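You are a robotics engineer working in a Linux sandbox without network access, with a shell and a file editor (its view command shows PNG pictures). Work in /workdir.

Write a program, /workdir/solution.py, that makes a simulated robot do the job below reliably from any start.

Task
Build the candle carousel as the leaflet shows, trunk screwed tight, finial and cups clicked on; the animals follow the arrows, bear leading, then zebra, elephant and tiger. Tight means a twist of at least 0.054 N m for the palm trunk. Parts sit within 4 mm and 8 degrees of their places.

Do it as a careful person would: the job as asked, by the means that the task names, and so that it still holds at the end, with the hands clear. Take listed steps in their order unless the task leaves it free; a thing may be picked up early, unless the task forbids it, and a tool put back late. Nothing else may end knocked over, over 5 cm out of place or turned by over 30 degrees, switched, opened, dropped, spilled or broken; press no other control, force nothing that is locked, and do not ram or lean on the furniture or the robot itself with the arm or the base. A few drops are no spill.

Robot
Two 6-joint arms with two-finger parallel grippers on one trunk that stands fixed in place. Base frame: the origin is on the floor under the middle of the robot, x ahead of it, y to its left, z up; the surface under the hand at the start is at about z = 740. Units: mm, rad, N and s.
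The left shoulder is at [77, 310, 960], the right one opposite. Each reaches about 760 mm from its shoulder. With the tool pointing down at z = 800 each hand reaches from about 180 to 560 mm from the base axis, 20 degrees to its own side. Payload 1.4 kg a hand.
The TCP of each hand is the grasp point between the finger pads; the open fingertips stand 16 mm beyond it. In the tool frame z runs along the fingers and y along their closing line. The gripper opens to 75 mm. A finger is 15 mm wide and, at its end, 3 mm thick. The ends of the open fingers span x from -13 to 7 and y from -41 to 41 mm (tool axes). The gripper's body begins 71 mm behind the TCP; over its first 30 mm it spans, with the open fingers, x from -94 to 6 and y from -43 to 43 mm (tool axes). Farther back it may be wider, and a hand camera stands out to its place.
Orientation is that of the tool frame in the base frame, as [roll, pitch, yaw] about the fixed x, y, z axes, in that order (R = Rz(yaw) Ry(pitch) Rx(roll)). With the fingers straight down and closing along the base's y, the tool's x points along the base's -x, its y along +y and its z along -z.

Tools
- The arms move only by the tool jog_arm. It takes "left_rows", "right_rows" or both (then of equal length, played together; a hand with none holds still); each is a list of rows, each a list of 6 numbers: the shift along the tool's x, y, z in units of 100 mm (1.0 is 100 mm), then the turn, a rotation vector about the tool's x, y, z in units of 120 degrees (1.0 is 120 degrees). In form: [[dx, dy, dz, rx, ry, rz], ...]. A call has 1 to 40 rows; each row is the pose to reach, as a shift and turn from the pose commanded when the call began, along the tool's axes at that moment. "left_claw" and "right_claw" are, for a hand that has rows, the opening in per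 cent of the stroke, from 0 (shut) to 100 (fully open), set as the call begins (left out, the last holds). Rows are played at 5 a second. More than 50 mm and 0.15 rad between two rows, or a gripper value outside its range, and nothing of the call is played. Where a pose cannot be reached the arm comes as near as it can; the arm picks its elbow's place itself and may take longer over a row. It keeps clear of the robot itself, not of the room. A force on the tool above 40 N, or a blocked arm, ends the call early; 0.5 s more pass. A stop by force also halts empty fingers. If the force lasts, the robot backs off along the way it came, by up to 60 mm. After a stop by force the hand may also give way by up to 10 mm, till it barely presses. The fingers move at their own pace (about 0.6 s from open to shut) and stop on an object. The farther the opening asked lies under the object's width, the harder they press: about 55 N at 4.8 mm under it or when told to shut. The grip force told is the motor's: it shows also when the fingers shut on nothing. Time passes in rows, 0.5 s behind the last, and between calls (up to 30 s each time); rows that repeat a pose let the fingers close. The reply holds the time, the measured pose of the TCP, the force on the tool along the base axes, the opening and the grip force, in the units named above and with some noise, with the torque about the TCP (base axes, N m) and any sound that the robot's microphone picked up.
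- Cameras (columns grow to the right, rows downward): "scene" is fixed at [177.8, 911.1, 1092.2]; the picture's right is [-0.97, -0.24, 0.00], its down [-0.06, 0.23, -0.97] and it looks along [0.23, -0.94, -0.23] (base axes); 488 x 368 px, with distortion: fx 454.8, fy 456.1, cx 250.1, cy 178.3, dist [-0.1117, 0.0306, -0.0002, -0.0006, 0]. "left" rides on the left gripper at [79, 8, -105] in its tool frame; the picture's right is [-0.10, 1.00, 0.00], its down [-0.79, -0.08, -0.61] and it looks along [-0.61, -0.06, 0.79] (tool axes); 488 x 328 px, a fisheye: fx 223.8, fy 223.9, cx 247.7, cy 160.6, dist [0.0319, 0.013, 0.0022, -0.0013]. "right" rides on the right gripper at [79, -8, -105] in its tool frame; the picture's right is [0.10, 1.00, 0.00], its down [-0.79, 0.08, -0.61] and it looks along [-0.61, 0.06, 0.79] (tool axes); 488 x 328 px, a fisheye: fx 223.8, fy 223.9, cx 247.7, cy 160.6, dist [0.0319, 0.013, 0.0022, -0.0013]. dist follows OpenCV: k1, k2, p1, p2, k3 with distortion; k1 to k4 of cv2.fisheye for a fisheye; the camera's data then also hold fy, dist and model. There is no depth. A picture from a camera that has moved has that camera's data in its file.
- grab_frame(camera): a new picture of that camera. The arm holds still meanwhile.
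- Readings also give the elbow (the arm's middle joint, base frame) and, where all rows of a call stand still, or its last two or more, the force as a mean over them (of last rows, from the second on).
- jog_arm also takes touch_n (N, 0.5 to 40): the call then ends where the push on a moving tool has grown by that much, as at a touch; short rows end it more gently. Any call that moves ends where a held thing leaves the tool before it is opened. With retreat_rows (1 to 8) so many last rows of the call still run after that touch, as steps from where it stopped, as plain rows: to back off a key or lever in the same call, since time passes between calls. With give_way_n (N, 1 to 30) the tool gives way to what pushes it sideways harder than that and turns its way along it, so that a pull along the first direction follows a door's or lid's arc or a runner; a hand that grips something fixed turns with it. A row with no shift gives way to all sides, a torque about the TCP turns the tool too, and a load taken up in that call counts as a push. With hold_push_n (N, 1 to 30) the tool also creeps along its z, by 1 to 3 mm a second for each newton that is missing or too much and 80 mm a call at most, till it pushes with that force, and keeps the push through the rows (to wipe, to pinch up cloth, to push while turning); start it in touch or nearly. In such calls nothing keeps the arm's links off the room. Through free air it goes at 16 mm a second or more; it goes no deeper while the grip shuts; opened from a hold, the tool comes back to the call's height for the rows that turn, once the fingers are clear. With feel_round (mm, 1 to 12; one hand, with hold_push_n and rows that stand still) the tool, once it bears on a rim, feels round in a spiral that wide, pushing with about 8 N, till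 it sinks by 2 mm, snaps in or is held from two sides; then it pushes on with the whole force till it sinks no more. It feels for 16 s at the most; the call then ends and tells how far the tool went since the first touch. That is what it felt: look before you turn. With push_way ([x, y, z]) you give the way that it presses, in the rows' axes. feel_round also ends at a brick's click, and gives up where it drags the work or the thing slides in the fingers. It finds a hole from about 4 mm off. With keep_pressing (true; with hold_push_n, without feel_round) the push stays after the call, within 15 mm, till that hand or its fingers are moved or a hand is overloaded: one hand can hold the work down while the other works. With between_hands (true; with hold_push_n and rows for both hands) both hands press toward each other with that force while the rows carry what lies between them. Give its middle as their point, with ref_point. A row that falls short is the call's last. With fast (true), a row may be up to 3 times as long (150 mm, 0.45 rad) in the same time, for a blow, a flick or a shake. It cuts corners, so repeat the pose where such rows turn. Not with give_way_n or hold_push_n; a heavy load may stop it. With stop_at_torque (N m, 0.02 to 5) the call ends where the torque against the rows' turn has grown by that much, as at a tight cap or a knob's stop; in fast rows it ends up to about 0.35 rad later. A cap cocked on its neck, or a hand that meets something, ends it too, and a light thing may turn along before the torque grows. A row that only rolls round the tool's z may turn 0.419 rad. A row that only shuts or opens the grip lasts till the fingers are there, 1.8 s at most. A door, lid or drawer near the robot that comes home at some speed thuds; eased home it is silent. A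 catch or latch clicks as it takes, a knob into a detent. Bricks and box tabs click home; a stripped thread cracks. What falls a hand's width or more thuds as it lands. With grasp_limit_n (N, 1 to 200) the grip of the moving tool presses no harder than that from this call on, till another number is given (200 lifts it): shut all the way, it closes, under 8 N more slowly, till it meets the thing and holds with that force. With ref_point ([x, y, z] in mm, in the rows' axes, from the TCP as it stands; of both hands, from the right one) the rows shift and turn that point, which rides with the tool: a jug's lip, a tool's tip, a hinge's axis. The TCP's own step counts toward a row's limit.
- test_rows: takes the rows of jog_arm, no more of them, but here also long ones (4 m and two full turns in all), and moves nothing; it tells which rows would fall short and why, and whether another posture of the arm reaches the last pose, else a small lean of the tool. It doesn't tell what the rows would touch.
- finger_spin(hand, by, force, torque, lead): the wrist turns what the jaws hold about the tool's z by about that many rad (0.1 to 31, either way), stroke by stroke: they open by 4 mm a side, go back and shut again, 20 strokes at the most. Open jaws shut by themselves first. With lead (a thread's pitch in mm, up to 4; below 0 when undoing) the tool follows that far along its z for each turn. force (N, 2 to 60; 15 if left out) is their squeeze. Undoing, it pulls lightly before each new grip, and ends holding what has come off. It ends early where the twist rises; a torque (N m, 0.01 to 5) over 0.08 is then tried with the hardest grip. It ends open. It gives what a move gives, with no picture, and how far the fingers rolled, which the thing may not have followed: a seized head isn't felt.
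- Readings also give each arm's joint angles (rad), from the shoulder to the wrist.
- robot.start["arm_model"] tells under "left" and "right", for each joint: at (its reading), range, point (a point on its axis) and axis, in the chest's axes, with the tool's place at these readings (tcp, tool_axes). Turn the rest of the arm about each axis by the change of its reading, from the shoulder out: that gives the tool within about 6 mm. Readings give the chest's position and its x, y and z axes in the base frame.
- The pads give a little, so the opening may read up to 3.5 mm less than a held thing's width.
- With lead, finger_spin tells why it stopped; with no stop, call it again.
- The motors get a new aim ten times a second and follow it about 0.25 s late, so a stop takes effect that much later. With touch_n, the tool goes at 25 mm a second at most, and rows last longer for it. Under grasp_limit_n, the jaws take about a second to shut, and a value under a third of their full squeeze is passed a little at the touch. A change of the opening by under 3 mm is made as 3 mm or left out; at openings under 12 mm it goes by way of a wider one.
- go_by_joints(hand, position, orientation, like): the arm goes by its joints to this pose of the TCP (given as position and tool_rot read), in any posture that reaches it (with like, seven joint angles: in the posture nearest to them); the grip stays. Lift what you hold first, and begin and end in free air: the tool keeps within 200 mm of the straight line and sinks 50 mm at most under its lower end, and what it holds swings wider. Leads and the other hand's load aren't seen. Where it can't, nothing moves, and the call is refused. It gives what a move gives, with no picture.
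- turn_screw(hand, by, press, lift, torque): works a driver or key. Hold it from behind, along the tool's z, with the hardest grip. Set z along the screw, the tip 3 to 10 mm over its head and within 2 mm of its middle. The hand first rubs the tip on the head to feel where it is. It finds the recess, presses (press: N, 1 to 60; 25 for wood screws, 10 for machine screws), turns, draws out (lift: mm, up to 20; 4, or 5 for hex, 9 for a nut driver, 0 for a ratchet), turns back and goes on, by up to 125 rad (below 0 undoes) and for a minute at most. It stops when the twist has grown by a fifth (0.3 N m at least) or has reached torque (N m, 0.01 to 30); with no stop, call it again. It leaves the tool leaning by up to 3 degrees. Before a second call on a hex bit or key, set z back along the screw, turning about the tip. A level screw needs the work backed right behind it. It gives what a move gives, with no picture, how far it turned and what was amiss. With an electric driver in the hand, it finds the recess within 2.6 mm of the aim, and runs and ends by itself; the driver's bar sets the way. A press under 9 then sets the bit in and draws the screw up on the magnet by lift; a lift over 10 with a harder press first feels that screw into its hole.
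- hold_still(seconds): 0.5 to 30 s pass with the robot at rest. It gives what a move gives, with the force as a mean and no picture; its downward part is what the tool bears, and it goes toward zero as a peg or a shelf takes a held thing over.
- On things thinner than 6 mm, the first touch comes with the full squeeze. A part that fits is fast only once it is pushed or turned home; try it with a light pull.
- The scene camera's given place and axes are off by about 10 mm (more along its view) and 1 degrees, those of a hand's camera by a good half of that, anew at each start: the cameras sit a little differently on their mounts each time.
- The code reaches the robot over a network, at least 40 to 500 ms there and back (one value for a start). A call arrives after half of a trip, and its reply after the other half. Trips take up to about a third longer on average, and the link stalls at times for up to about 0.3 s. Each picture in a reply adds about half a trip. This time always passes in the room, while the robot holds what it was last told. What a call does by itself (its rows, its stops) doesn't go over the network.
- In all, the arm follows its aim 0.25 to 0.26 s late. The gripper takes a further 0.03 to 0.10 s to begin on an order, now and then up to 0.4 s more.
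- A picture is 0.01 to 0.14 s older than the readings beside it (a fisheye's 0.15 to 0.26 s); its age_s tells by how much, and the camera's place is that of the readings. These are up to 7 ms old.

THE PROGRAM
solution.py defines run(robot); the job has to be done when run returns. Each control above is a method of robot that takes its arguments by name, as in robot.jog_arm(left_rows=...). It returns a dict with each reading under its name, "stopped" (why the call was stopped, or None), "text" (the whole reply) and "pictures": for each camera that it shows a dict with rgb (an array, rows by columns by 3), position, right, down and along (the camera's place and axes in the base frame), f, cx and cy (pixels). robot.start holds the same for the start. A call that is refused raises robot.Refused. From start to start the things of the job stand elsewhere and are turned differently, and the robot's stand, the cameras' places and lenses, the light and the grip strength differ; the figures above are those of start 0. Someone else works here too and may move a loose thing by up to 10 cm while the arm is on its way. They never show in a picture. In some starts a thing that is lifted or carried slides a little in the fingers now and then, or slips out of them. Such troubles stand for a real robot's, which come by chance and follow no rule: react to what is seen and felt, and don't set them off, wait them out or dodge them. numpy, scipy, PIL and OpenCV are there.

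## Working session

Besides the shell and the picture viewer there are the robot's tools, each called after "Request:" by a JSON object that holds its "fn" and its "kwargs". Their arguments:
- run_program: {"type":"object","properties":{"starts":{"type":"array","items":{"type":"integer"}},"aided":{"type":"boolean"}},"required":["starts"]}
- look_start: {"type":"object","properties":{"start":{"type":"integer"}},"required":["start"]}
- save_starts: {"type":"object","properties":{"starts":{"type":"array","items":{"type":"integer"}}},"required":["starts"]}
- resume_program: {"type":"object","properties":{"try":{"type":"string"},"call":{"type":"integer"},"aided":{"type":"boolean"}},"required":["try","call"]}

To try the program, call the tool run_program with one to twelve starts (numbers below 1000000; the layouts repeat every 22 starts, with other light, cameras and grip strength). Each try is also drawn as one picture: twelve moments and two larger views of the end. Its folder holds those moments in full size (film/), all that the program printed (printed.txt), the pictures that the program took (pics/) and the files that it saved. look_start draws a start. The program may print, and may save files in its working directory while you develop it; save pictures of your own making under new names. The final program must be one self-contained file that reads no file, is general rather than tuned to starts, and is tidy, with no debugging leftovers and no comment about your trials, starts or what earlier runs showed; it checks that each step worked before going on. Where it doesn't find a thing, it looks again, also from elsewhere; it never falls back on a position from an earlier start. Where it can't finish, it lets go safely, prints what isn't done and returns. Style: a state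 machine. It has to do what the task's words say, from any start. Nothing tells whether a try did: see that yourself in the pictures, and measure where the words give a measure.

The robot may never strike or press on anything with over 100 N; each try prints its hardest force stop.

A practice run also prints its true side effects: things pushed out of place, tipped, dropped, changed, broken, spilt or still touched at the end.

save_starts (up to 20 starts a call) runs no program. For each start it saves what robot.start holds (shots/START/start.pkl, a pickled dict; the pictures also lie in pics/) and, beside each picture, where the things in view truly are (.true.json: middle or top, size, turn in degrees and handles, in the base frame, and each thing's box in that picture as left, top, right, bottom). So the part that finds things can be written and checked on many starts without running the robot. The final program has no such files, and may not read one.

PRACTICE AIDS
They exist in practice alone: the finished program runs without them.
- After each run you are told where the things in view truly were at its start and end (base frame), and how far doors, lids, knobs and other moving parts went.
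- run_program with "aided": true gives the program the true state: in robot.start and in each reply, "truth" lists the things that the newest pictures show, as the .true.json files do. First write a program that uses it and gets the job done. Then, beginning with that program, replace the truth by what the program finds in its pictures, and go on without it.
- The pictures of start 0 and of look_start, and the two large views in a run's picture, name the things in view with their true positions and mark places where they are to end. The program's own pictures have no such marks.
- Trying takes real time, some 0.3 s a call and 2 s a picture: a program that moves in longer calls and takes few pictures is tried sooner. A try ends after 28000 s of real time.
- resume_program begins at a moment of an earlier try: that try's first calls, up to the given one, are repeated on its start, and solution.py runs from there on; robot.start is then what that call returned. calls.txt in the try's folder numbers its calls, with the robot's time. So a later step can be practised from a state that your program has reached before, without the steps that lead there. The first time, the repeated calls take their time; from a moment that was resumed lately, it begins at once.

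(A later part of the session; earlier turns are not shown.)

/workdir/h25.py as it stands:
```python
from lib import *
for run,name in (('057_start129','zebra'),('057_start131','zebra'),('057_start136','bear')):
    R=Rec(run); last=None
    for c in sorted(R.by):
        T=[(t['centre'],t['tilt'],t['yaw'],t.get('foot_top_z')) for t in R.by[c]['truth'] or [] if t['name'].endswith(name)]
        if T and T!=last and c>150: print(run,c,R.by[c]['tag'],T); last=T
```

Request:
{"fn": "run_program", "kwargs": {"starts": [132,134,138,139,140,141,142,151,152,153,157,158], "aided": true}}

```text
start 132: the program ran to its end; ended at 2182 s after 1217 calls; force stops 0; side effects: none; picture: runs/058_start132/film.png
truly, at the start (base frame, mm): carousel base middle [485.0, -131.0, 770.0], turned -91.0 degrees; brass collar middle [389.0, 12.0, 748.0], turned -13.0 degrees; carousel turntable middle [595.0, -342.0, 761.0], turned 123.0 degrees; wooden tiger middle [291.0, 55.0, 758.0], turned 34.0 degrees; wooden elephant middle [370.0, 184.0, 760.0], turned 131.0 degrees; wooden zebra middle [276.0, 190.0, 763.0], turned 2.0 degrees; wooden bear middle [316.0, -58.0, 758.0], turned -130.0 degrees; palm crown middle [322.0, -300.0, 751.0], turned 98.0 degrees; carousel fan middle [428.0, -360.0, 754.0], turned 100.0 degrees; thin red candle middle [389.0, 123.0, 779.0], turned 88.0 degrees; thin red candle middle [439.0, 121.0, 779.0], turned 88.0 degrees; thin red candle middle [489.0, 120.0, 779.0], turned 88.0 degrees; thin red candle middle [539.0, 118.0, 779.0], turned 88.0 degrees; palm trunk middle [592.0, 66.0, 813.0], turned 88.0 degrees; brass finial middle [612.0, -92.0, 750.0], turned 63.0 degrees; candle cup middle [636.0, -19.0, 755.0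], turned 72.0 degrees
truly, at the end (base frame, mm): carousel base middle [466.0, -108.0, 770.0], turned -91.0 degrees; carousel turntable middle [466.0, -108.0, 795.0], turned -42.0 degrees; wooden tiger middle [440.0, -84.0, 796.0], turned -132.0 degrees; wooden elephant middle [444.0, -136.0, 798.0], turned -43.0 degrees; wooden zebra middle [494.0, -130.0, 801.0], turned 48.0 degrees; wooden bear middle [489.0, -79.0, 796.0], turned 138.0 degrees; palm crown middle [467.0, -108.0, 889.0], turned 117.0 degrees; carousel fan middle [466.0, -107.0, 914.0], turned 138.0 degrees; thin red candle middle [520.0, -164.0, 803.0], turned -154.0 degrees; thin red candle middle [412.0, -52.0, 803.0], turned 47.0 degrees; thin red candle middle [411.0, -162.0, 803.0], turned 79.0 degrees; thin red candle middle [523.0, -53.0, 803.0], turned 5.0 degrees; palm trunk middle [466.0, -108.0, 873.0], turned -134.0 degrees; brass finial middle [466.0, -108.0, 942.0], turned -167.0 degrees; candle cup middle [410.0, -162.0, 773.0], turned 139.0 degrees; candle cup middle [522.0, -54.0, 773.0], turned -28.0 degrees
insert: the base is not where it was
pick: the candle is not where it was
the carousel is built

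start 134: the program ran to its end; ended at 1872 s after 1165 calls; force stops 0; side effects: none; picture: runs/058_start134/film.png
truly, at the start (base frame, mm): carousel base middle [524.0, -205.0, 770.0], turned -91.0 degrees; brass collar middle [446.0, -347.0, 748.0], turned -161.0 degrees; carousel turntable middle [586.0, -382.0, 761.0], turned 99.0 degrees; wooden tiger middle [307.0, -84.0, 758.0], turned -169.0 degrees; wooden elephant middle [371.0, 100.0, 760.0], turned -180.0 degrees; wooden zebra middle [331.0, -252.0, 763.0], turned 70.0 degrees; wooden bear middle [572.0, 93.0, 758.0], turned 107.0 degrees; palm crown middle [346.0, -344.0, 751.0], turned 108.0 degrees; carousel fan middle [406.0, -462.0, 754.0], turned 91.0 degrees; thin red candle middle [393.0, 10.0, 779.0], turned 90.0 degrees; thin red candle middle [443.0, 10.0, 779.0], turned 90.0 degrees; thin red candle middle [493.0, 10.0, 779.0], turned 90.0 degrees; thin red candle middle [543.0, 10.0, 779.0], turned 90.0 degrees; palm trunk middle [598.0, -40.0, 813.0], turned 90.0 degrees; brass finial middle [679.0, 58.0, 750.0], turned 130.0 degrees; candle cup middle [358.0, -17.0, 757.0], turned 1.0 degrees
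truly, at the end (base frame, mm): carousel base middle [524.0, -204.0, 770.0], turned -90.0 degrees; carousel turntable middle [524.0, -204.0, 795.0], turned -61.0 degrees; wooden tiger middle [493.0, -222.0, 796.0], turned -62.0 degrees; wooden elephant middle [543.0, -235.0, 798.0], turned 29.0 degrees; wooden zebra middle [555.0, -185.0, 801.0], turned 119.0 degrees; wooden bear middle [505.0, -174.0, 796.0], turned -151.0 degrees; palm crown middle [524.0, -204.0, 889.0], turned 130.0 degrees; carousel fan middle [524.0, -204.0, 914.0], turned 119.0 degrees; thin red candle middle [579.0, -149.0, 803.0], turned 53.0 degrees; thin red candle middle [578.0, -260.0, 803.0], turned 50.0 degrees; thin red candle middle [468.0, -259.0, 803.0], turned 60.0 degrees; thin red candle middle [469.0, -149.0, 803.0], turned 59.0 degrees; palm trunk middle [524.0, -204.0, 873.0], turned -131.0 degrees; brass finial middle [524.0, -204.0, 942.0], turned 143.0 degrees; candle cup middle [469.0, -149.0, 773.0], turned 26.0 degrees; candle cup middle [468.0, -259.0, 773.0], turned -164.0 degrees
the carousel is built

start 138: the program ran to its end; ended at 2010 s after 1193 calls; force stops 0; side effects: none; picture: runs/058_start138/film.png
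truly, at the start (base frame, mm): carousel base middle [483.0, -115.0, 770.0], turned -90.0 degrees; brass collar middle [349.0, -45.0, 748.0], turned -84.0 degrees; carousel turntable middle [570.0, -316.0, 761.0], turned -75.0 degrees; wooden tiger middle [500.0, 192.0, 758.0], turned -96.0 degrees; wooden elephant middle [296.0, -66.0, 760.0], turned 102.0 degrees; wooden zebra middle [299.0, -418.0, 763.0], turned 20.0 degrees; wooden bear middle [307.0, 75.0, 758.0], turned -154.0 degrees; palm crown middle [309.0, -167.0, 751.0], turned -123.0 degrees; carousel fan middle [423.0, -355.0, 754.0], turned 105.0 degrees; thin red candle middle [381.0, 110.0, 779.0], turned 91.0 degrees; thin red candle middle [431.0, 110.0, 779.0], turned 91.0 degrees; thin red candle middle [481.0, 111.0, 779.0], turned 91.0 degrees; thin red candle middle [531.0, 112.0, 779.0], turned 91.0 degrees; palm trunk middle [586.0, 62.0, 813.0], turned 91.0 degrees; brass finial middle [554.0, 50.0, 768.0], turned 82.0 degrees; candle cup middle [271.0, 14.0, 755.0], turned 96.0 degrees
truly, at the end (base frame, mm): carousel base middle [489.0, -173.0, 770.0], turned -89.0 degrees; carousel turntable middle [489.0, -173.0, 795.0], turned 123.0 degrees; wooden tiger middle [508.0, -203.0, 796.0], turned 33.0 degrees; wooden elephant middle [518.0, -152.0, 798.0], turned 122.0 degrees; wooden zebra middle [468.0, -144.0, 801.0], turned -147.0 degrees; wooden bear middle [460.0, -195.0, 796.0], turned -57.0 degrees; palm crown middle [489.0, -173.0, 889.0], turned -137.0 degrees; carousel fan middle [489.0, -174.0, 914.0], turned 123.0 degrees; thin red candle middle [545.0, -228.0, 803.0], turned -160.0 degrees; thin red candle middle [543.0, -118.0, 803.0], turned 1.0 degrees; thin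 red candle middle [433.0, -118.0, 803.0], turned 41.0 degrees; thin red candle middle [435.0, -229.0, 803.0], turned 81.0 degrees; palm trunk middle [489.0, -173.0, 873.0], turned -126.0 degrees; brass finial middle [489.0, -173.0, 942.0], turned -81.0 degrees; candle cup middle [543.0, -117.0, 773.0], turned -108.0 degrees; candle cup middle [545.0, -228.0, 773.0], turned -119.0 degrees
insert: the base is not where it was
insert: the held thing left the tool (injected)
the elephant has slipped out of the fingers
the carousel is built

start 139: the program ran to its end; ended at 1896 s after 1166 calls; force stops 0; side effects: none; picture: runs/058_start139/film.png
truly, at the start (base frame, mm): carousel base middle [461.0, -80.0, 770.0], turned -88.0 degrees; brass collar middle [605.0, -174.0, 748.0], turned -50.0 degrees; carousel turntable middle [572.0, -299.0, 761.0], turned -71.0 degrees; wooden tiger middle [296.0, -366.0, 758.0], turned -29.0 degrees; wooden elephant middle [292.0, 167.0, 760.0], turned 45.0 degrees; wooden zebra middle [388.0, -234.0, 763.0], turned 5.0 degrees; wooden bear middle [305.0, 41.0, 758.0], turned 84.0 degrees; palm crown middle [291.0, -158.0, 751.0], turned 122.0 degrees; carousel fan middle [423.0, -350.0, 754.0], turned 93.0 degrees; thin red candle middle [393.0, 110.0, 779.0], turned 90.0 degrees; thin red candle middle [443.0, 110.0, 779.0], turned 90.0 degrees; thin red candle middle [493.0, 110.0, 779.0], turned 90.0 degrees; thin red candle middle [543.0, 110.0, 779.0], turned 90.0 degrees; palm trunk middle [598.0, 60.0, 813.0], turned 90.0 degrees; brass finial middle [606.0, -49.0, 750.0], turned 92.0 degrees; candle cup middle [393.0, 60.0, 763.0], turned 90.0 degrees
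truly, at the end (base frame, mm): carousel base middle [461.0, -80.0, 770.0], turned -88.0 degrees; carousel turntable middle [461.0, -80.0, 795.0], turned 137.0 degrees; wooden tiger middle [487.0, -104.0, 796.0], turned 47.0 degrees; wooden elephant middle [484.0, -53.0, 798.0], turned 138.0 degrees; wooden zebra middle [434.0, -57.0, 801.0], turned -133.0 degrees; wooden bear middle [439.0, -108.0, 796.0], turned -43.0 degrees; palm crown middle [461.0, -81.0, 889.0], turned 99.0 degrees; carousel fan middle [461.0, -80.0, 914.0], turned 144.0 degrees; thin red candle middle [517.0, -133.0, 803.0], turned -149.0 degrees; thin red candle middle [404.0, -27.0, 803.0], turned 42.0 degrees; thin red candle middle [408.0, -137.0, 803.0], turned 91.0 degrees; thin red candle middle [514.0, -23.0, 803.0], turned 11.0 degrees; palm trunk middle [461.0, -80.0, 873.0], turned -142.0 degrees; brass finial middle [461.0, -80.0, 942.0], turned -167.0 degrees; candle cup middle [407.0, -137.0, 773.0], turned 82.0 degrees; candle cup middle [404.0, -27.0, 773.0], turned 19.0 degrees
insert: no room for the right hand at the cup
the carousel is built

start 140: the program ran to its end; ended at 1308 s after 646 calls; force stops 0; side effects: none; picture: runs/058_start140/film.png
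truly, at the start (base frame, mm): carousel base middle [433.0, -115.0, 770.0], turned -90.0 degrees; brass collar middle [294.0, -89.0, 748.0], turned 34.0 degrees; carousel turntable middle [532.0, -309.0, 761.0], turned -76.0 degrees; wooden tiger middle [291.0, 67.0, 758.0], turned 84.0 degrees; wooden elephant middle [614.0, 178.0, 760.0], turned 120.0 degrees; wooden zebra middle [239.0, 199.0, 763.0], turned -63.0 degrees; wooden bear middle [518.0, 172.0, 758.0], turned -119.0 degrees; palm crown middle [271.0, -259.0, 751.0], turned 110.0 degrees; carousel fan middle [362.0, -360.0, 754.0], turned 94.0 degrees; thin red candle middle [345.0, 107.0, 779.0], turned 92.0 degrees; thin red candle middle [395.0, 109.0, 779.0], turned 92.0 degrees; thin red candle middle [445.0, 110.0, 779.0], turned 92.0 degrees; thin red candle middle [495.0, 112.0, 779.0], turned 92.0 degrees; palm trunk middle [551.0, 64.0, 813.0], turned 92.0 degrees; brass finial middle [279.0, -27.0, 750.0], turned -153.0 degrees; candle cup middle [724.0, 112.0, 755.0], turned 60.0 degrees
truly, at the end (base frame, mm): carousel base middle [426.0, -170.0, 770.0], turned -90.0 degrees; carousel turntable middle [425.0, -170.0, 795.0], turned -25.0 degrees; wooden tiger middle [292.0, 67.0, 758.0], turned 84.0 degrees; wooden elephant middle [614.0, 178.0, 760.0], turned 120.0 degrees; wooden zebra middle [263.0, -31.0, 758.0], turned 163.0 degrees; wooden bear middle [392.0, -157.0, 796.0], turned -115.0 degrees; palm crown middle [271.0, -259.0, 751.0], turned 110.0 degrees; carousel fan middle [362.0, -360.0, 754.0], turned 94.0 degrees; thin red candle middle [345.0, 107.0, 779.0], turned 92.0 degrees; thin red candle middle [395.0, 109.0, 779.0], turned 92.0 degrees; thin red candle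 middle [445.0, 110.0, 779.0], turned 92.0 degrees; thin red candle middle [495.0, 112.0, 779.0], turned 92.0 degrees; palm trunk middle [551.0, 64.0, 813.0], turned 92.0 degrees; brass finial middle [279.0, -27.0, 750.0], turned -153.0 degrees; candle cup middle [724.0, 112.0, 755.0], turned 60.0 degrees; candle cup middle [649.0, 76.0, 755.0], turned -104.0 degrees
insert: the base is not where it was
insert: the held thing left the tool (injected)
the zebra has slipped out of the fingers
not done: zebra, elephant, tiger, trunk, crown, fan, finial, cup, cup, cup, cup, candle, candle, candle, candle

start 141: the program ran to its end; ended at 1798 s after 1105 calls; force stops 0; side effects: none; picture: runs/058_start141/film.png
truly, at the start (base frame, mm): carousel base middle [533.0, -165.0, 770.0], turned -90.0 degrees; brass collar middle [664.0, -122.0, 748.0], turned -54.0 degrees; carousel turntable middle [638.0, -370.0, 761.0], turned -100.0 degrees; wooden tiger middle [353.0, -391.0, 758.0], turned 90.0 degrees; wooden elephant middle [353.0, -122.0, 760.0], turned 122.0 degrees; wooden zebra middle [443.0, 94.0, 763.0], turned 65.0 degrees; wooden bear middle [454.0, 151.0, 758.0], turned 20.0 degrees; palm crown middle [371.0, -256.0, 751.0], turned -151.0 degrees; carousel fan middle [472.0, -437.0, 754.0], turned 175.0 degrees; thin red candle middle [412.0, 21.0, 779.0], turned 93.0 degrees; thin red candle middle [462.0, 24.0, 779.0], turned 93.0 degrees; thin red candle middle [512.0, 27.0, 779.0], turned 93.0 degrees; thin red candle middle [562.0, 30.0, 779.0], turned 93.0 degrees; palm trunk middle [619.0, -16.0, 813.0], turned 93.0 degrees; brass finial middle [613.0, 148.0, 750.0], turned 43.0 degrees; candle cup middle [572.0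, 91.0, 755.0], turned 157.0 degrees
truly, at the end (base frame, mm): carousel base middle [532.0, -166.0, 770.0], turned -90.0 degrees; carousel turntable middle [532.0, -165.0, 795.0], turned 124.0 degrees; wooden tiger middle [503.0, -186.0, 796.0], turned -56.0 degrees; wooden elephant middle [554.0, -194.0, 798.0], turned 34.0 degrees; wooden zebra middle [561.0, -143.0, 801.0], turned 124.0 degrees; wooden bear middle [510.0, -137.0, 796.0], turned -146.0 degrees; palm crown middle [533.0, -166.0, 889.0], turned -143.0 degrees; carousel fan middle [533.0, -165.0, 914.0], turned -138.0 degrees; thin red candle middle [587.0, -221.0, 803.0], turned -146.0 degrees; thin red candle middle [588.0, -110.0, 803.0], turned 62.0 degrees; thin red candle middle [478.0, -110.0, 803.0], turned 101.0 degrees; thin red candle middle [477.0, -221.0, 803.0], turned 104.0 degrees; palm trunk middle [532.0, -165.0, 873.0], turned -122.0 degrees; brass finial middle [532.0, -165.0, 942.0], turned 119.0 degrees; candle cup middle [588.0, -221.0, 773.0], turned -122.0 degrees; candle cup middle [588.0, -110.0, 773.0], turned -163.0 degrees
the carousel is built

start 142: the program ran to its end; ended at 1243 s after 594 calls; force stops 0; side effects: none; picture: runs/058_start142/film.png
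truly, at the start (base frame, mm): carousel base middle [433.0, -115.0, 770.0], turned -90.0 degrees; brass collar middle [355.0, -245.0, 748.0], turned 118.0 degrees; carousel turntable middle [556.0, -384.0, 761.0], turned 95.0 degrees; wooden tiger middle [368.0, 178.0, 758.0], turned 9.0 degrees; wooden elephant middle [629.0, 182.0, 760.0], turned 52.0 degrees; wooden zebra middle [260.0, -157.0, 763.0], turned 68.0 degrees; wooden bear middle [292.0, -47.0, 758.0], turned -60.0 degrees; palm crown middle [284.0, -294.0, 751.0], turned 97.0 degrees; carousel fan middle [407.0, -352.0, 754.0], turned 95.0 degrees; thin red candle middle [318.0, 106.0, 779.0], turned 84.0 degrees; thin red candle middle [368.0, 101.0, 779.0], turned 84.0 degrees; thin red candle middle [417.0, 96.0, 779.0], turned 84.0 degrees; thin red candle middle [467.0, 91.0, 779.0], turned 84.0 degrees; palm trunk middle [517.0, 36.0, 813.0], turned 84.0 degrees; brass finial middle [492.0, 175.0, 750.0], turned 9.0 degrees; candle cup middle [603.0, 104.0, 755.0], turned -146.0 degrees
truly, at the end (base frame, mm): carousel base middle [433.0, -115.0, 770.0], turned -90.0 degrees; carousel turntable middle [433.0, -115.0, 795.0], turned 161.0 degrees; wooden tiger middle [368.0, 178.0, 758.0], turned 9.0 degrees; wooden elephant middle [629.0, 182.0, 760.0], turned 52.0 degrees; wooden zebra middle [406.0, -118.0, 804.0], turned 84.0 degrees; wooden bear middle [442.0, -80.0, 796.0], turned 161.0 degrees; palm crown middle [284.0, -294.0, 751.0], turned 97.0 degrees; carousel fan middle [407.0, -352.0, 754.0], turned 95.0 degrees; thin red candle middle [318.0, 106.0, 779.0], turned 84.0 degrees; thin red candle middle [368.0, 101.0, 779.0], turned 84.0 degrees; thin red candle middle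 [417.0, 96.0, 779.0], turned 84.0 degrees; thin red candle middle [467.0, 91.0, 779.0], turned 84.0 degrees; palm trunk middle [517.0, 36.0, 813.0], turned 84.0 degrees; brass finial middle [492.0, 175.0, 750.0], turned 9.0 degrees; candle cup middle [603.0, 104.0, 755.0], turned -146.0 degrees; candle cup middle [603.0, -56.0, 755.0], turned 127.0 degrees
insert: the held thing left the tool (injected)
the zebra has slipped out of the fingers
not done: zebra, elephant, tiger, trunk, crown, fan, finial, cup, cup, cup, cup, candle, candle, candle, candle

start 151: the program ran to its end; ended at 1904 s after 1110 calls; force stops 0; side effects: none; picture: runs/058_start151/film.png
truly, at the start (base frame, mm): carousel base middle [555.0, -116.0, 770.0], turned 167.0 degrees; brass collar middle [359.0, -59.0, 748.0], turned -89.0 degrees; carousel turntable middle [661.0, -323.0, 761.0], turned 17.0 degrees; wooden tiger middle [357.0, 8.0, 758.0], turned 125.0 degrees; wooden elephant middle [363.0, 76.0, 760.0], turned 8.0 degrees; wooden zebra middle [397.0, 200.0, 763.0], turned 31.0 degrees; wooden bear middle [314.0, 173.0, 758.0], turned -93.0 degrees; palm crown middle [374.0, -270.0, 751.0], turned 113.0 degrees; carousel fan middle [498.0, -338.0, 754.0], turned 84.0 degrees; thin red candle middle [428.0, 87.0, 779.0], turned 92.0 degrees; thin red candle middle [478.0, 89.0, 779.0], turned 92.0 degrees; thin red candle middle [528.0, 90.0, 779.0], turned 92.0 degrees; thin red candle middle [578.0, 92.0, 779.0], turned 92.0 degrees; palm trunk middle [635.0, 44.0, 813.0], turned 92.0 degrees; brass finial middle [670.0, 143.0, 750.0], turned 2.0 degrees; candle cup middle [430.0, 149.0, 755.0], turned -72.0 degrees
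truly, at the end (base frame, mm): carousel base middle [497.0, -145.0, 770.0], turned 167.0 degrees; carousel turntable middle [497.0, -145.0, 795.0], turned -143.0 degrees; wooden tiger middle [519.0, -173.0, 796.0], turned 37.0 degrees; wooden elephant middle [525.0, -122.0, 798.0], turned 126.0 degrees; wooden zebra middle [474.0, -118.0, 801.0], turned -143.0 degrees; wooden bear middle [470.0, -169.0, 796.0], turned -53.0 degrees; palm crown middle [497.0, -145.0, 889.0], turned 138.0 degrees; carousel fan middle [497.0, -145.0, 914.0], turned 102.0 degrees; thin red candle middle [538.0, -211.0, 803.0], turned 130.0 degrees; thin red candle middle [455.0, -79.0, 803.0], turned 50.0 degrees; thin red candle middle [430.0, -187.0, 803.0], turned 78.0 degrees; thin red candle middle [563.0, -103.0, 803.0], turned 28.0 degrees; palm trunk middle [497.0, -145.0, 873.0], turned -121.0 degrees; brass finial middle [497.0, -145.0, 942.0], turned 1.0 degrees; candle cup middle [538.0, -211.0, 773.0], turned -18.0 degrees; candle cup middle [563.0, -104.0, 773.0], turned -14.0 degrees
the carousel is built

start 152: the program ran to its end; ended at 1737 s after 1197 calls; force stops 0; side effects: none; picture: runs/058_start152/film.png
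truly, at the start (base frame, mm): carousel base middle [567.0, -124.0, 770.0], turned -1.0 degrees; brass collar middle [359.0, -178.0, 748.0], turned 130.0 degrees; carousel turntable middle [626.0, -300.0, 761.0], turned 175.0 degrees; wooden tiger middle [542.0, 149.0, 758.0], turned -120.0 degrees; wooden elephant middle [342.0, 129.0, 760.0], turned -18.0 degrees; wooden zebra middle [346.0, 66.0, 763.0], turned 47.0 degrees; wooden bear middle [413.0, 135.0, 758.0], turned 27.0 degrees; palm crown middle [341.0, -382.0, 751.0], turned 63.0 degrees; carousel fan middle [472.0, -407.0, 754.0], turned 95.0 degrees; thin red candle middle [432.0, 68.0, 779.0], turned 89.0 degrees; thin red candle middle [482.0, 67.0, 779.0], turned 89.0 degrees; thin red candle middle [532.0, 66.0, 779.0], turned 89.0 degrees; thin red candle middle [582.0, 65.0, 779.0], turned 89.0 degrees; palm trunk middle [636.0, 14.0, 813.0], turned 89.0 degrees; brass finial middle [689.0, 72.0, 750.0], turned 158.0 degrees; candle cup middle [405.0, -101.0, 755.0], turned 94.0 degrees
truly, at the end (base frame, mm): carousel base middle [509.0, -151.0, 770.0], turned -8.0 degrees; carousel turntable middle [509.0, -151.0, 795.0], turned -62.0 degrees; wooden tiger middle [526.0, -182.0, 796.0], turned 28.0 degrees; wooden elephant middle [540.0, -132.0, 798.0], turned 118.0 degrees; wooden zebra middle [491.0, -120.0, 801.0], turned -152.0 degrees; wooden bear middle [479.0, -170.0, 796.0], turned -62.0 degrees; palm crown middle [509.0, -151.0, 889.0], turned 100.0 degrees; carousel fan middle [509.0, -151.0, 914.0], turned 121.0 degrees; thin red candle middle [572.0, -105.0, 803.0], turned 30.0 degrees; thin red candle middle [447.0, -197.0, 803.0], turned 49.0 degrees; thin red candle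 middle [462.0, -88.0, 803.0], turned 40.0 degrees; thin red candle middle [556.0, -214.0, 803.0], turned 130.0 degrees; palm trunk middle [509.0, -151.0, 873.0], turned -133.0 degrees; brass finial middle [509.0, -151.0, 942.0], turned 174.0 degrees; candle cup middle [463.0, -88.0, 773.0], turned 107.0 degrees; candle cup middle [572.0, -104.0, 773.0], turned 110.0 degrees
insert: stopped in row 6 (right hand): the held thing left the tool; the commanded pose is now the measured one
the turntable has slipped out of the fingers
insert: no room for the right hand at the cup
the carousel is built

start 153: the program ran to its end; ended at 1718 s after 966 calls; force stops 0; side effects: none; picture: runs/058_start153/film.png
truly, at the start (base frame, mm): carousel base middle [531.0, -161.0, 770.0], turned -88.0 degrees; brass collar middle [338.0, -84.0, 748.0], turned 179.0 degrees; carousel turntable middle [638.0, -347.0, 761.0], turned -76.0 degrees; wooden tiger middle [363.0, -151.0, 758.0], turned 114.0 degrees; wooden elephant middle [452.0, 147.0, 760.0], turned 45.0 degrees; wooden zebra middle [318.0, -225.0, 763.0], turned 88.0 degrees; wooden bear middle [525.0, 122.0, 758.0], turned -18.0 degrees; palm crown middle [331.0, -327.0, 751.0], turned 33.0 degrees; carousel fan middle [486.0, -402.0, 754.0], turned 90.0 degrees; thin red candle middle [429.0, 58.0, 779.0], turned 84.0 degrees; thin red candle middle [479.0, 53.0, 779.0], turned 84.0 degrees; thin red candle middle [529.0, 48.0, 779.0], turned 84.0 degrees; thin red candle middle [579.0, 43.0, 779.0], turned 84.0 degrees; palm trunk middle [628.0, -12.0, 813.0], turned 84.0 degrees; brass finial middle [681.0, -175.0, 750.0], turned -70.0 degrees; candle cup middle [586.0, 147.0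, 755.0], turned -46.0 degrees
truly, at the end (base frame, mm): carousel base middle [531.0, -161.0, 770.0], turned -89.0 degrees; carousel turntable middle [531.0, -161.0, 795.0], turned 124.0 degrees; wooden tiger middle [560.0, -140.0, 796.0], turned 124.0 degrees; wooden elephant middle [510.0, -132.0, 798.0], turned -146.0 degrees; wooden zebra middle [503.0, -183.0, 801.0], turned -56.0 degrees; wooden bear middle [553.0, -189.0, 796.0], turned 34.0 degrees; palm crown middle [531.0, -161.0, 889.0], turned 53.0 degrees; carousel fan middle [530.0, -161.0, 914.0], turned 114.0 degrees; thin red candle middle [429.0, 58.0, 779.0], turned 84.0 degrees; thin red candle middle [474.0, 50.0, 779.0], turned 89.0 degrees; thin red candle middle [529.0, 48.0, 779.0], turned 84.0 degrees; thin red candle middle [579.0, 43.0, 779.0], turned 84.0 degrees; palm trunk middle [531.0, -161.0, 873.0], turned -142.0 degrees; brass finial middle [695.0, -150.0, 750.0], turned 96.0 degrees; candle cup middle [586.0, 147.0, 755.0], turned -47.0 degrees; candle cup middle [360.0, -18.0, 755.0], turned 94.0 degrees
insert: the held thing left the tool (injected)
the elephant has slipped out of the fingers
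pick: the fingers shut to 0 mm on the finial
pick: the finial is not where it was
plan: no hand can get at the finial
plan: no hand can get at the finial
plan: no hand can get at the finial
plan: no hand can get at the finial
plan: no hand can get at the finial
plan: no hand can get at the finial
plan: no hand can get at the finial
plan: no hand can get at the finial
plan: no hand can get at the finial
plan: no hand can get at the finial
plan: no hand can get at the finial
plan: no hand can get at the finial
plan: no hand can get at the finial
plan: no hand can get at the finial
plan: no hand can get at the finial
plan: no hand can get at the finial
not done: finial, cup, cup, cup, cup, candle, candle, candle, candle

start 157: the program ran to its end; ended at 1962 s after 1277 calls; force stops 0; side effects: none; picture: runs/058_start157/film.png
truly, at the start (base frame, mm): carousel base middle [562.0, -134.0, 770.0], turned -179.0 degrees; brass collar middle [350.0, -154.0, 748.0], turned 176.0 degrees; carousel turntable middle [627.0, -386.0, 761.0], turned -66.0 degrees; wooden tiger middle [438.0, 146.0, 758.0], turned 133.0 degrees; wooden elephant middle [342.0, 52.0, 760.0], turned -77.0 degrees; wooden zebra middle [423.0, -130.0, 763.0], turned 58.0 degrees; wooden bear middle [399.0, -275.0, 758.0], turned 110.0 degrees; palm crown middle [346.0, -383.0, 751.0], turned -70.0 degrees; carousel fan middle [478.0, -410.0, 754.0], turned 100.0 degrees; thin red candle middle [443.0, 60.0, 779.0], turned 90.0 degrees; thin red candle middle [493.0, 60.0, 779.0], turned 90.0 degrees; thin red candle middle [543.0, 60.0, 779.0], turned 90.0 degrees; thin red candle middle [593.0, 60.0, 779.0], turned 90.0 degrees; palm trunk middle [648.0, 10.0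, 813.0], turned 90.0 degrees; brass finial middle [659.0, 106.0, 750.0], turned -18.0 degrees; candle cup middle [384.0, -41.0, 755.0], turned -65.0 degrees
truly, at the end (base frame, mm): carousel base middle [501.0, -177.0, 770.0], turned -178.0 degrees; carousel turntable middle [501.0, -177.0, 795.0], turned 133.0 degrees; wooden tiger middle [526.0, -203.0, 796.0], turned 43.0 degrees; wooden elephant middle [526.0, -152.0, 798.0], turned 133.0 degrees; wooden zebra middle [476.0, -153.0, 801.0], turned -137.0 degrees; wooden bear middle [477.0, -204.0, 796.0], turned -46.0 degrees; palm crown middle [501.0, -177.0, 889.0], turned -27.0 degrees; carousel fan middle [501.0, -177.0, 914.0], turned 134.0 degrees; thin red candle middle [559.0, -231.0, 803.0], turned 63.0 degrees; thin red candle middle [444.0, -124.0, 803.0], turned 51.0 degrees; thin red candle middle [448.0, -235.0, 803.0], turned 81.0 degrees; thin red candle middle [554.0, -120.0, 803.0], turned 22.0 degrees; palm trunk middle [501.0, -177.0, 873.0], turned -116.0 degrees; brass finial middle [501.0, -177.0, 942.0], turned -141.0 degrees; candle cup middle [444.0, -124.0, 773.0], turned -65.0 degrees; candle cup middle [554.0, -120.0, 773.0], turned 9.0 degrees
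insert: the held thing left the tool (injected)
the turntable has slipped out of the fingers
insert: the held thing left the tool (injected)
the cup has slipped out of the fingers
the carousel is built

start 158: the program ran to its end; ended at 1982 s after 1218 calls; force stops 0; side effects: none; picture: runs/058_start158/film.png
truly, at the start (base frame, mm): carousel base middle [573.0, -123.0, 770.0], turned -89.0 degrees; brass collar middle [556.0, -255.0, 748.0], turned -131.0 degrees; carousel turntable middle [686.0, -362.0, 761.0], turned -77.0 degrees; wooden tiger middle [454.0, 182.0, 758.0], turned 82.0 degrees; wooden elephant middle [385.0, -14.0, 760.0], turned -113.0 degrees; wooden zebra middle [420.0, -338.0, 763.0], turned 133.0 degrees; wooden bear middle [384.0, 103.0, 758.0], turned -11.0 degrees; palm crown middle [421.0, -227.0, 751.0], turned -97.0 degrees; carousel fan middle [530.0, -362.0, 754.0], turned 95.0 degrees; thin red candle middle [451.0, 117.0, 779.0], turned 86.0 degrees; thin red candle middle [501.0, 113.0, 779.0], turned 86.0 degrees; thin red candle middle [551.0, 110.0, 779.0], turned 86.0 degrees; thin red candle middle [601.0, 106.0, 779.0], turned 86.0 degrees; palm trunk middle [652.0, 52.0, 813.0], turned 86.0 degrees; brass finial middle [728.0, -174.0, 750.0], turned -75.0 degrees; candle cup middle [375.0, -76.0, 755.0], turned 101.0 degrees
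truly, at the end (base frame, mm): carousel base middle [513.0, -168.0, 770.0], turned -91.0 degrees; carousel turntable middle [513.0, -168.0, 795.0], turned 122.0 degrees; wooden tiger middle [494.0, -138.0, 796.0], turned -148.0 degrees; wooden elephant middle [484.0, -189.0, 798.0], turned -58.0 degrees; wooden zebra middle [533.0, -198.0, 801.0], turned 32.0 degrees; wooden bear middle [542.0, -147.0, 796.0], turned 122.0 degrees; palm crown middle [512.0, -168.0, 889.0], turned -96.0 degrees; carousel fan middle [513.0, -168.0, 914.0], turned 123.0 degrees; thin red candle middle [567.0, -224.0, 803.0], turned 117.0 degrees; thin red candle middle [457.0, -222.0, 803.0], turned 50.0 degrees; thin red candle middle [458.0, -112.0, 803.0], turned 46.0 degrees; thin red candle middle [568.0, -114.0, 803.0], turned 34.0 degrees; palm trunk middle [513.0, -168.0, 873.0], turned -122.0 degrees; brass finial middle [513.0, -168.0, 942.0], turned -170.0 degrees; candle cup middle [457.0, -223.0, 773.0], turned 108.0 degrees; candle cup middle [567.0, -224.0, 773.0], turned -29.0 degrees
insert: the held thing left the tool (injected)
the elephant has slipped out of the fingers
the carousel is built
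```

```bash
cd /workdir; grep -n "finial" runs/058_start153/log.txt | head -30 | cut -c1-220; for s in 140 142; do echo == $s; grep -n -A14 "INJECT" runs/058_start$s/log.txt | grep -v "sight \(candle\|cup\|rack\)" | cut -c1-200; done; sed -i "s/^for run,name in .*/for run,name in (('058_start140','zebra'),('058_start142','zebra'),('058_start153','finial')):/" h25.py; python h25.py
```

```text
17:  62 found finial [ 685.1 -172.1  749. ] [-0.9 -0.4  0.1] 0.71 0.84
141:  390 sight finial [ 687.7 -171.3  748.1] moved [ 1.1  0.4 -0.9] [-1.   1.9  0.3] 0.60 141.30
328:792 t1322 cpu136 PLAN finial
329:  792 fetch finial [ 686.7 -171.7  749. ] 5.52 start 2.29 right width 21.00 hold 1.89 -> [ 492.4 -365.8  749. ]
330:792 t1322 cpu139 PICK finial
331:  797 sight finial [ 682.  -175.1  749.1] moved [-4.6 -3.4  0.1] [ 0.5 -0.  11.4] 0.57 108.72
332:!! 804 pick: the fingers shut to 0 mm on the finial
333:804 t1347 cpu140 RECOVER finial
334:805 t1348 cpu140 PLAN finial
335:  805 plan finial [ 682.  -175.1  749.1] 5.56 start 2.83 right 0/-40 [-8.5  0.  22.9] -> [ 529.8 -162.5  928.9]
336:805 t1348 cpu140 PICK finial
337:  809 sight finial [ 684.7 -179.6  747.5] moved [ 2.6 -4.6 -1.5] [-3.6  4.7 -1.6] 0.30 94.01
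338:!! 809 pick: the finial is not where it was
339:809 t1352 cpu140 RECOVER finial
341:  819 tumbled finial 0.43 0.49 [1.  0.1 0.1] 0.76 0.64
342:  819 tumbled finial 0.23 0.44 [-0.  0.  1.] 0.11 0.10
343:  819 found finial [ 699.1 -150.8  749.1] [-0.8 -0.5  0.1] 0.43 0.64
344:819 t1371 cpu143 PLAN finial
345:!! 819 plan: no hand can get at the finial
346:819 t1371 cpu146 RECOVER finial
348:  830 found finial [ 703.4 -153.1  748.6] [-1.   0.2  0.1] 0.60 0.81
349:830 t1399 cpu147 PLAN finial
350:!! 830 plan: no hand can get at the finial
351:830 t1399 cpu150 RECOVER finial
353:  839 found finial [ 681.1 -152.7  748.6] [1.  0.1 0.1] 0.73 0.86
354:839 t1420 cpu150 PLAN finial
355:!! 839 plan: no hand can get at the finial
356:839 t1420 cpu153 RECOVER finial
358:  848 found finial [ 681.  -153.   748.3] [1.  0.1 0.1] 0.69 0.82
359:848 t1441 cpu154 PLAN finial
== 140
99:  243 INJECT drop zebra [278.5 164.4 871.2] row 5 23
100-  244 CALL jog_arm None thud []
101-!! 246 insert: the held thing left the tool (injected)
102-246 t363 cpu55 RECOVER zebra
103-!! 247 the zebra has slipped out of the fingers
104-249 t366 cpu55 SEARCH 
107-  259 sight tiger [290.8  64.5 741.3] moved [ 2.  -0.6  1.3] [ 0.   0.  -0.6] 0.69 317.33
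109-  259 tumbled zebra 0.33 0.37 [ 0.5  0.  -0.8] 0.13 0.10
110-  259 tumbled zebra 0.29 0.35 [ 0.  -0.5 -0.9] 0.00 0.00
111-259 t382 cpu64 SEARCH 
113-  336 sight fan [ 362.2 -361.3  740.4] moved [0.6 0.7 0.3] [-0.  0.  0.] 0.85 749.78
== 142
82:  195 INJECT drop zebra [ 382.4 -113.4  838.6] row 4 6
83-!! 198 insert: the held thing left the tool (injected)
84-198 t299 cpu49 RECOVER zebra
85-!! 199 the zebra has slipped out of the fingers
86-201 t303 cpu49 SEARCH 
87-  210 sight trunk [517.7  37.3 748.5] moved [0.1 0.9 0.1] [ 0. -0. -0.] 0.80 176.18
88-  210 tumbled zebra 0.14 0.39 [-0.4  0.7 -0.6] 0.01 0.10
89-  210 tumbled zebra 0.26 0.56 [-0.3  0.9  0.2] 0.01 0.13
90-210 t316 cpu60 SEARCH 
92-  284 sight fan [ 407.2 -351.   740. ] moved [ 0.8  0.3 -0. ] [-0.  0.  0.] 0.87 780.47
93-  284 sight crown [ 284.  -293.5  740. ] moved [0.5 0.3 0.2] [ 0.  0. -0.] 0.84 488.75
94-  284 sight trunk [516.7  36.4 750.2] moved [-0.8  0.1  1.8] [-0. -0. -0.] 0.78 438.03
058_start140 152 verify [([239.0, 199.0, 763.0], 0, -63.0, [740.0, 786.0])]
058_start140 242 pick [([239.0, 198.0, 786.0], 1, -63.0, [763.0, 810.0])]
058_start140 253 search [([263.0, -31.0, 758.0], 105, 163.0, [735.0, 780.0])]
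058_start142 157 pick [([260.0, -157.0, 763.0], 0, 68.0, [740.0, 786.0])]
058_start142 194 pick [([260.0, -156.0, 788.0], 0, 68.0, [765.0, 811.0])]
058_start142 204 search [([406.0, -118.0, 804.0], 56, 84.0, [784.0, 823.0])]
058_start153 152 pick [([681.0, -175.0, 750.0], 85, -70.0, [736.0, 764.0])]
058_start153 807 pick [([695.0, -150.0, 750.0], 85, 96.0, [736.0, 764.0])]
```

```bash
cd /workdir; ls; wc -l src/*.py; cat opt.json; cat mk.sh
```

```text
__pycache__
a1.txt
a2.txt
an1.py
an2.py
an3.py
b2.py
b3.py
b4.py
b5.py
b5.txt
ba.py
base_x.py
bench.py
body1.py
body2.py
body3.py
body4.py
body5.py
body6.py
cal0.py
colours.pkl
d1.txt
d2.txt
dry.py
e1.py
e2.py
e3.py
ed.py
exp
f1.py
f2.py
f3.py
fitm.py
g1.py
g10.py
g11.py
g12.py
g13.py
g14.py
g15.py
g16.py
g2.py
g3.py
g4.py
g5.py
g6.py
g7.py
g8.py
g9.py
geo.py
h1.py
h10.py
h11.py
h12.py
h13.py
h14.py
h15.py
h16.py
h17.py
h18.py
h19.py
h1a.txt
h1b.txt
h2.py
h20.py
h21.py
h22.py
h23.py
h24.py
h25.py
h26.py
h27.py
h28.py
h29.py
h3.py
h30.py
h4.py
h5.py
h6.py
h7.py
h8.py
h9.py
i1.py
i2.py
i3.py
i4.py
i5.py
i6.py
i7.py
i8.py
i9.py
j1.py
j2.py
j3.py
j4.py
k1.pkl
k1.py
k2.py
k3.py
k4.py
k5.py
kin.py
l1.py
l2.py
l3.py
lg.sh
lib.py
m1.py
m2.py
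m3.py
m4.py
m5.py
m6.py
m7.py
m8.py
m9.py
mk.sh
o1.txt
o2.txt
opt.json
p1.py
p2.py
p3.py
p4.py
pics
pk.py
pk2.py
plot.py
prof.py
q1.py
q2.py
q3.py
q4.py
rp.py
rpv.py
runs
see.py
shots
solution.py
src
src_old1
src_old2
src_old3
src_old4
src_old5
src_old6
src_old7
src_old8
src_old9
start0
t1.py
t2.py
t3.py
tab.py
up.py
v
viz.py
   142 src/a_kin.py
   135 src/b_cam.py
   137 src/c_cal.py
   244 src/d_parts.py
   175 src/e_fit.py
    64 src/e_paint.py
   276 src/e_see.py
   217 src/f_arm.py
   300 src/g_room.py
   330 src/h_plan.py
   140 src/j_stock.py
   317 src/k_hand.py
   319 src/m_main.py
    80 src/x_debug.py
  2876 total
{'drop':0.05,'most':2,'w':{'cup':1.0,'collar':1.0,'zebra':5.0,'bear':1.0,'tiger':1.0,'elephant':1.0,'candle':0.3,'trunk':0.5,'crown':0.3,'fan':0.5,'finial':0.5,'turntable':0.5}}
#!/bin/bash
cd /workdir
if [ "$1" = final ]; then cat src/[a-w]_*.py | grep -v '^ *trace(' | grep -v '# DBG$' > solution.py; else (cat src/[a-w]_*.py src/x_debug.py $2; echo "OPT=$(cat opt.json)") > solution.py; fi
python3 -m py_compile solution.py && echo built $(wc -l < solution.py)
```

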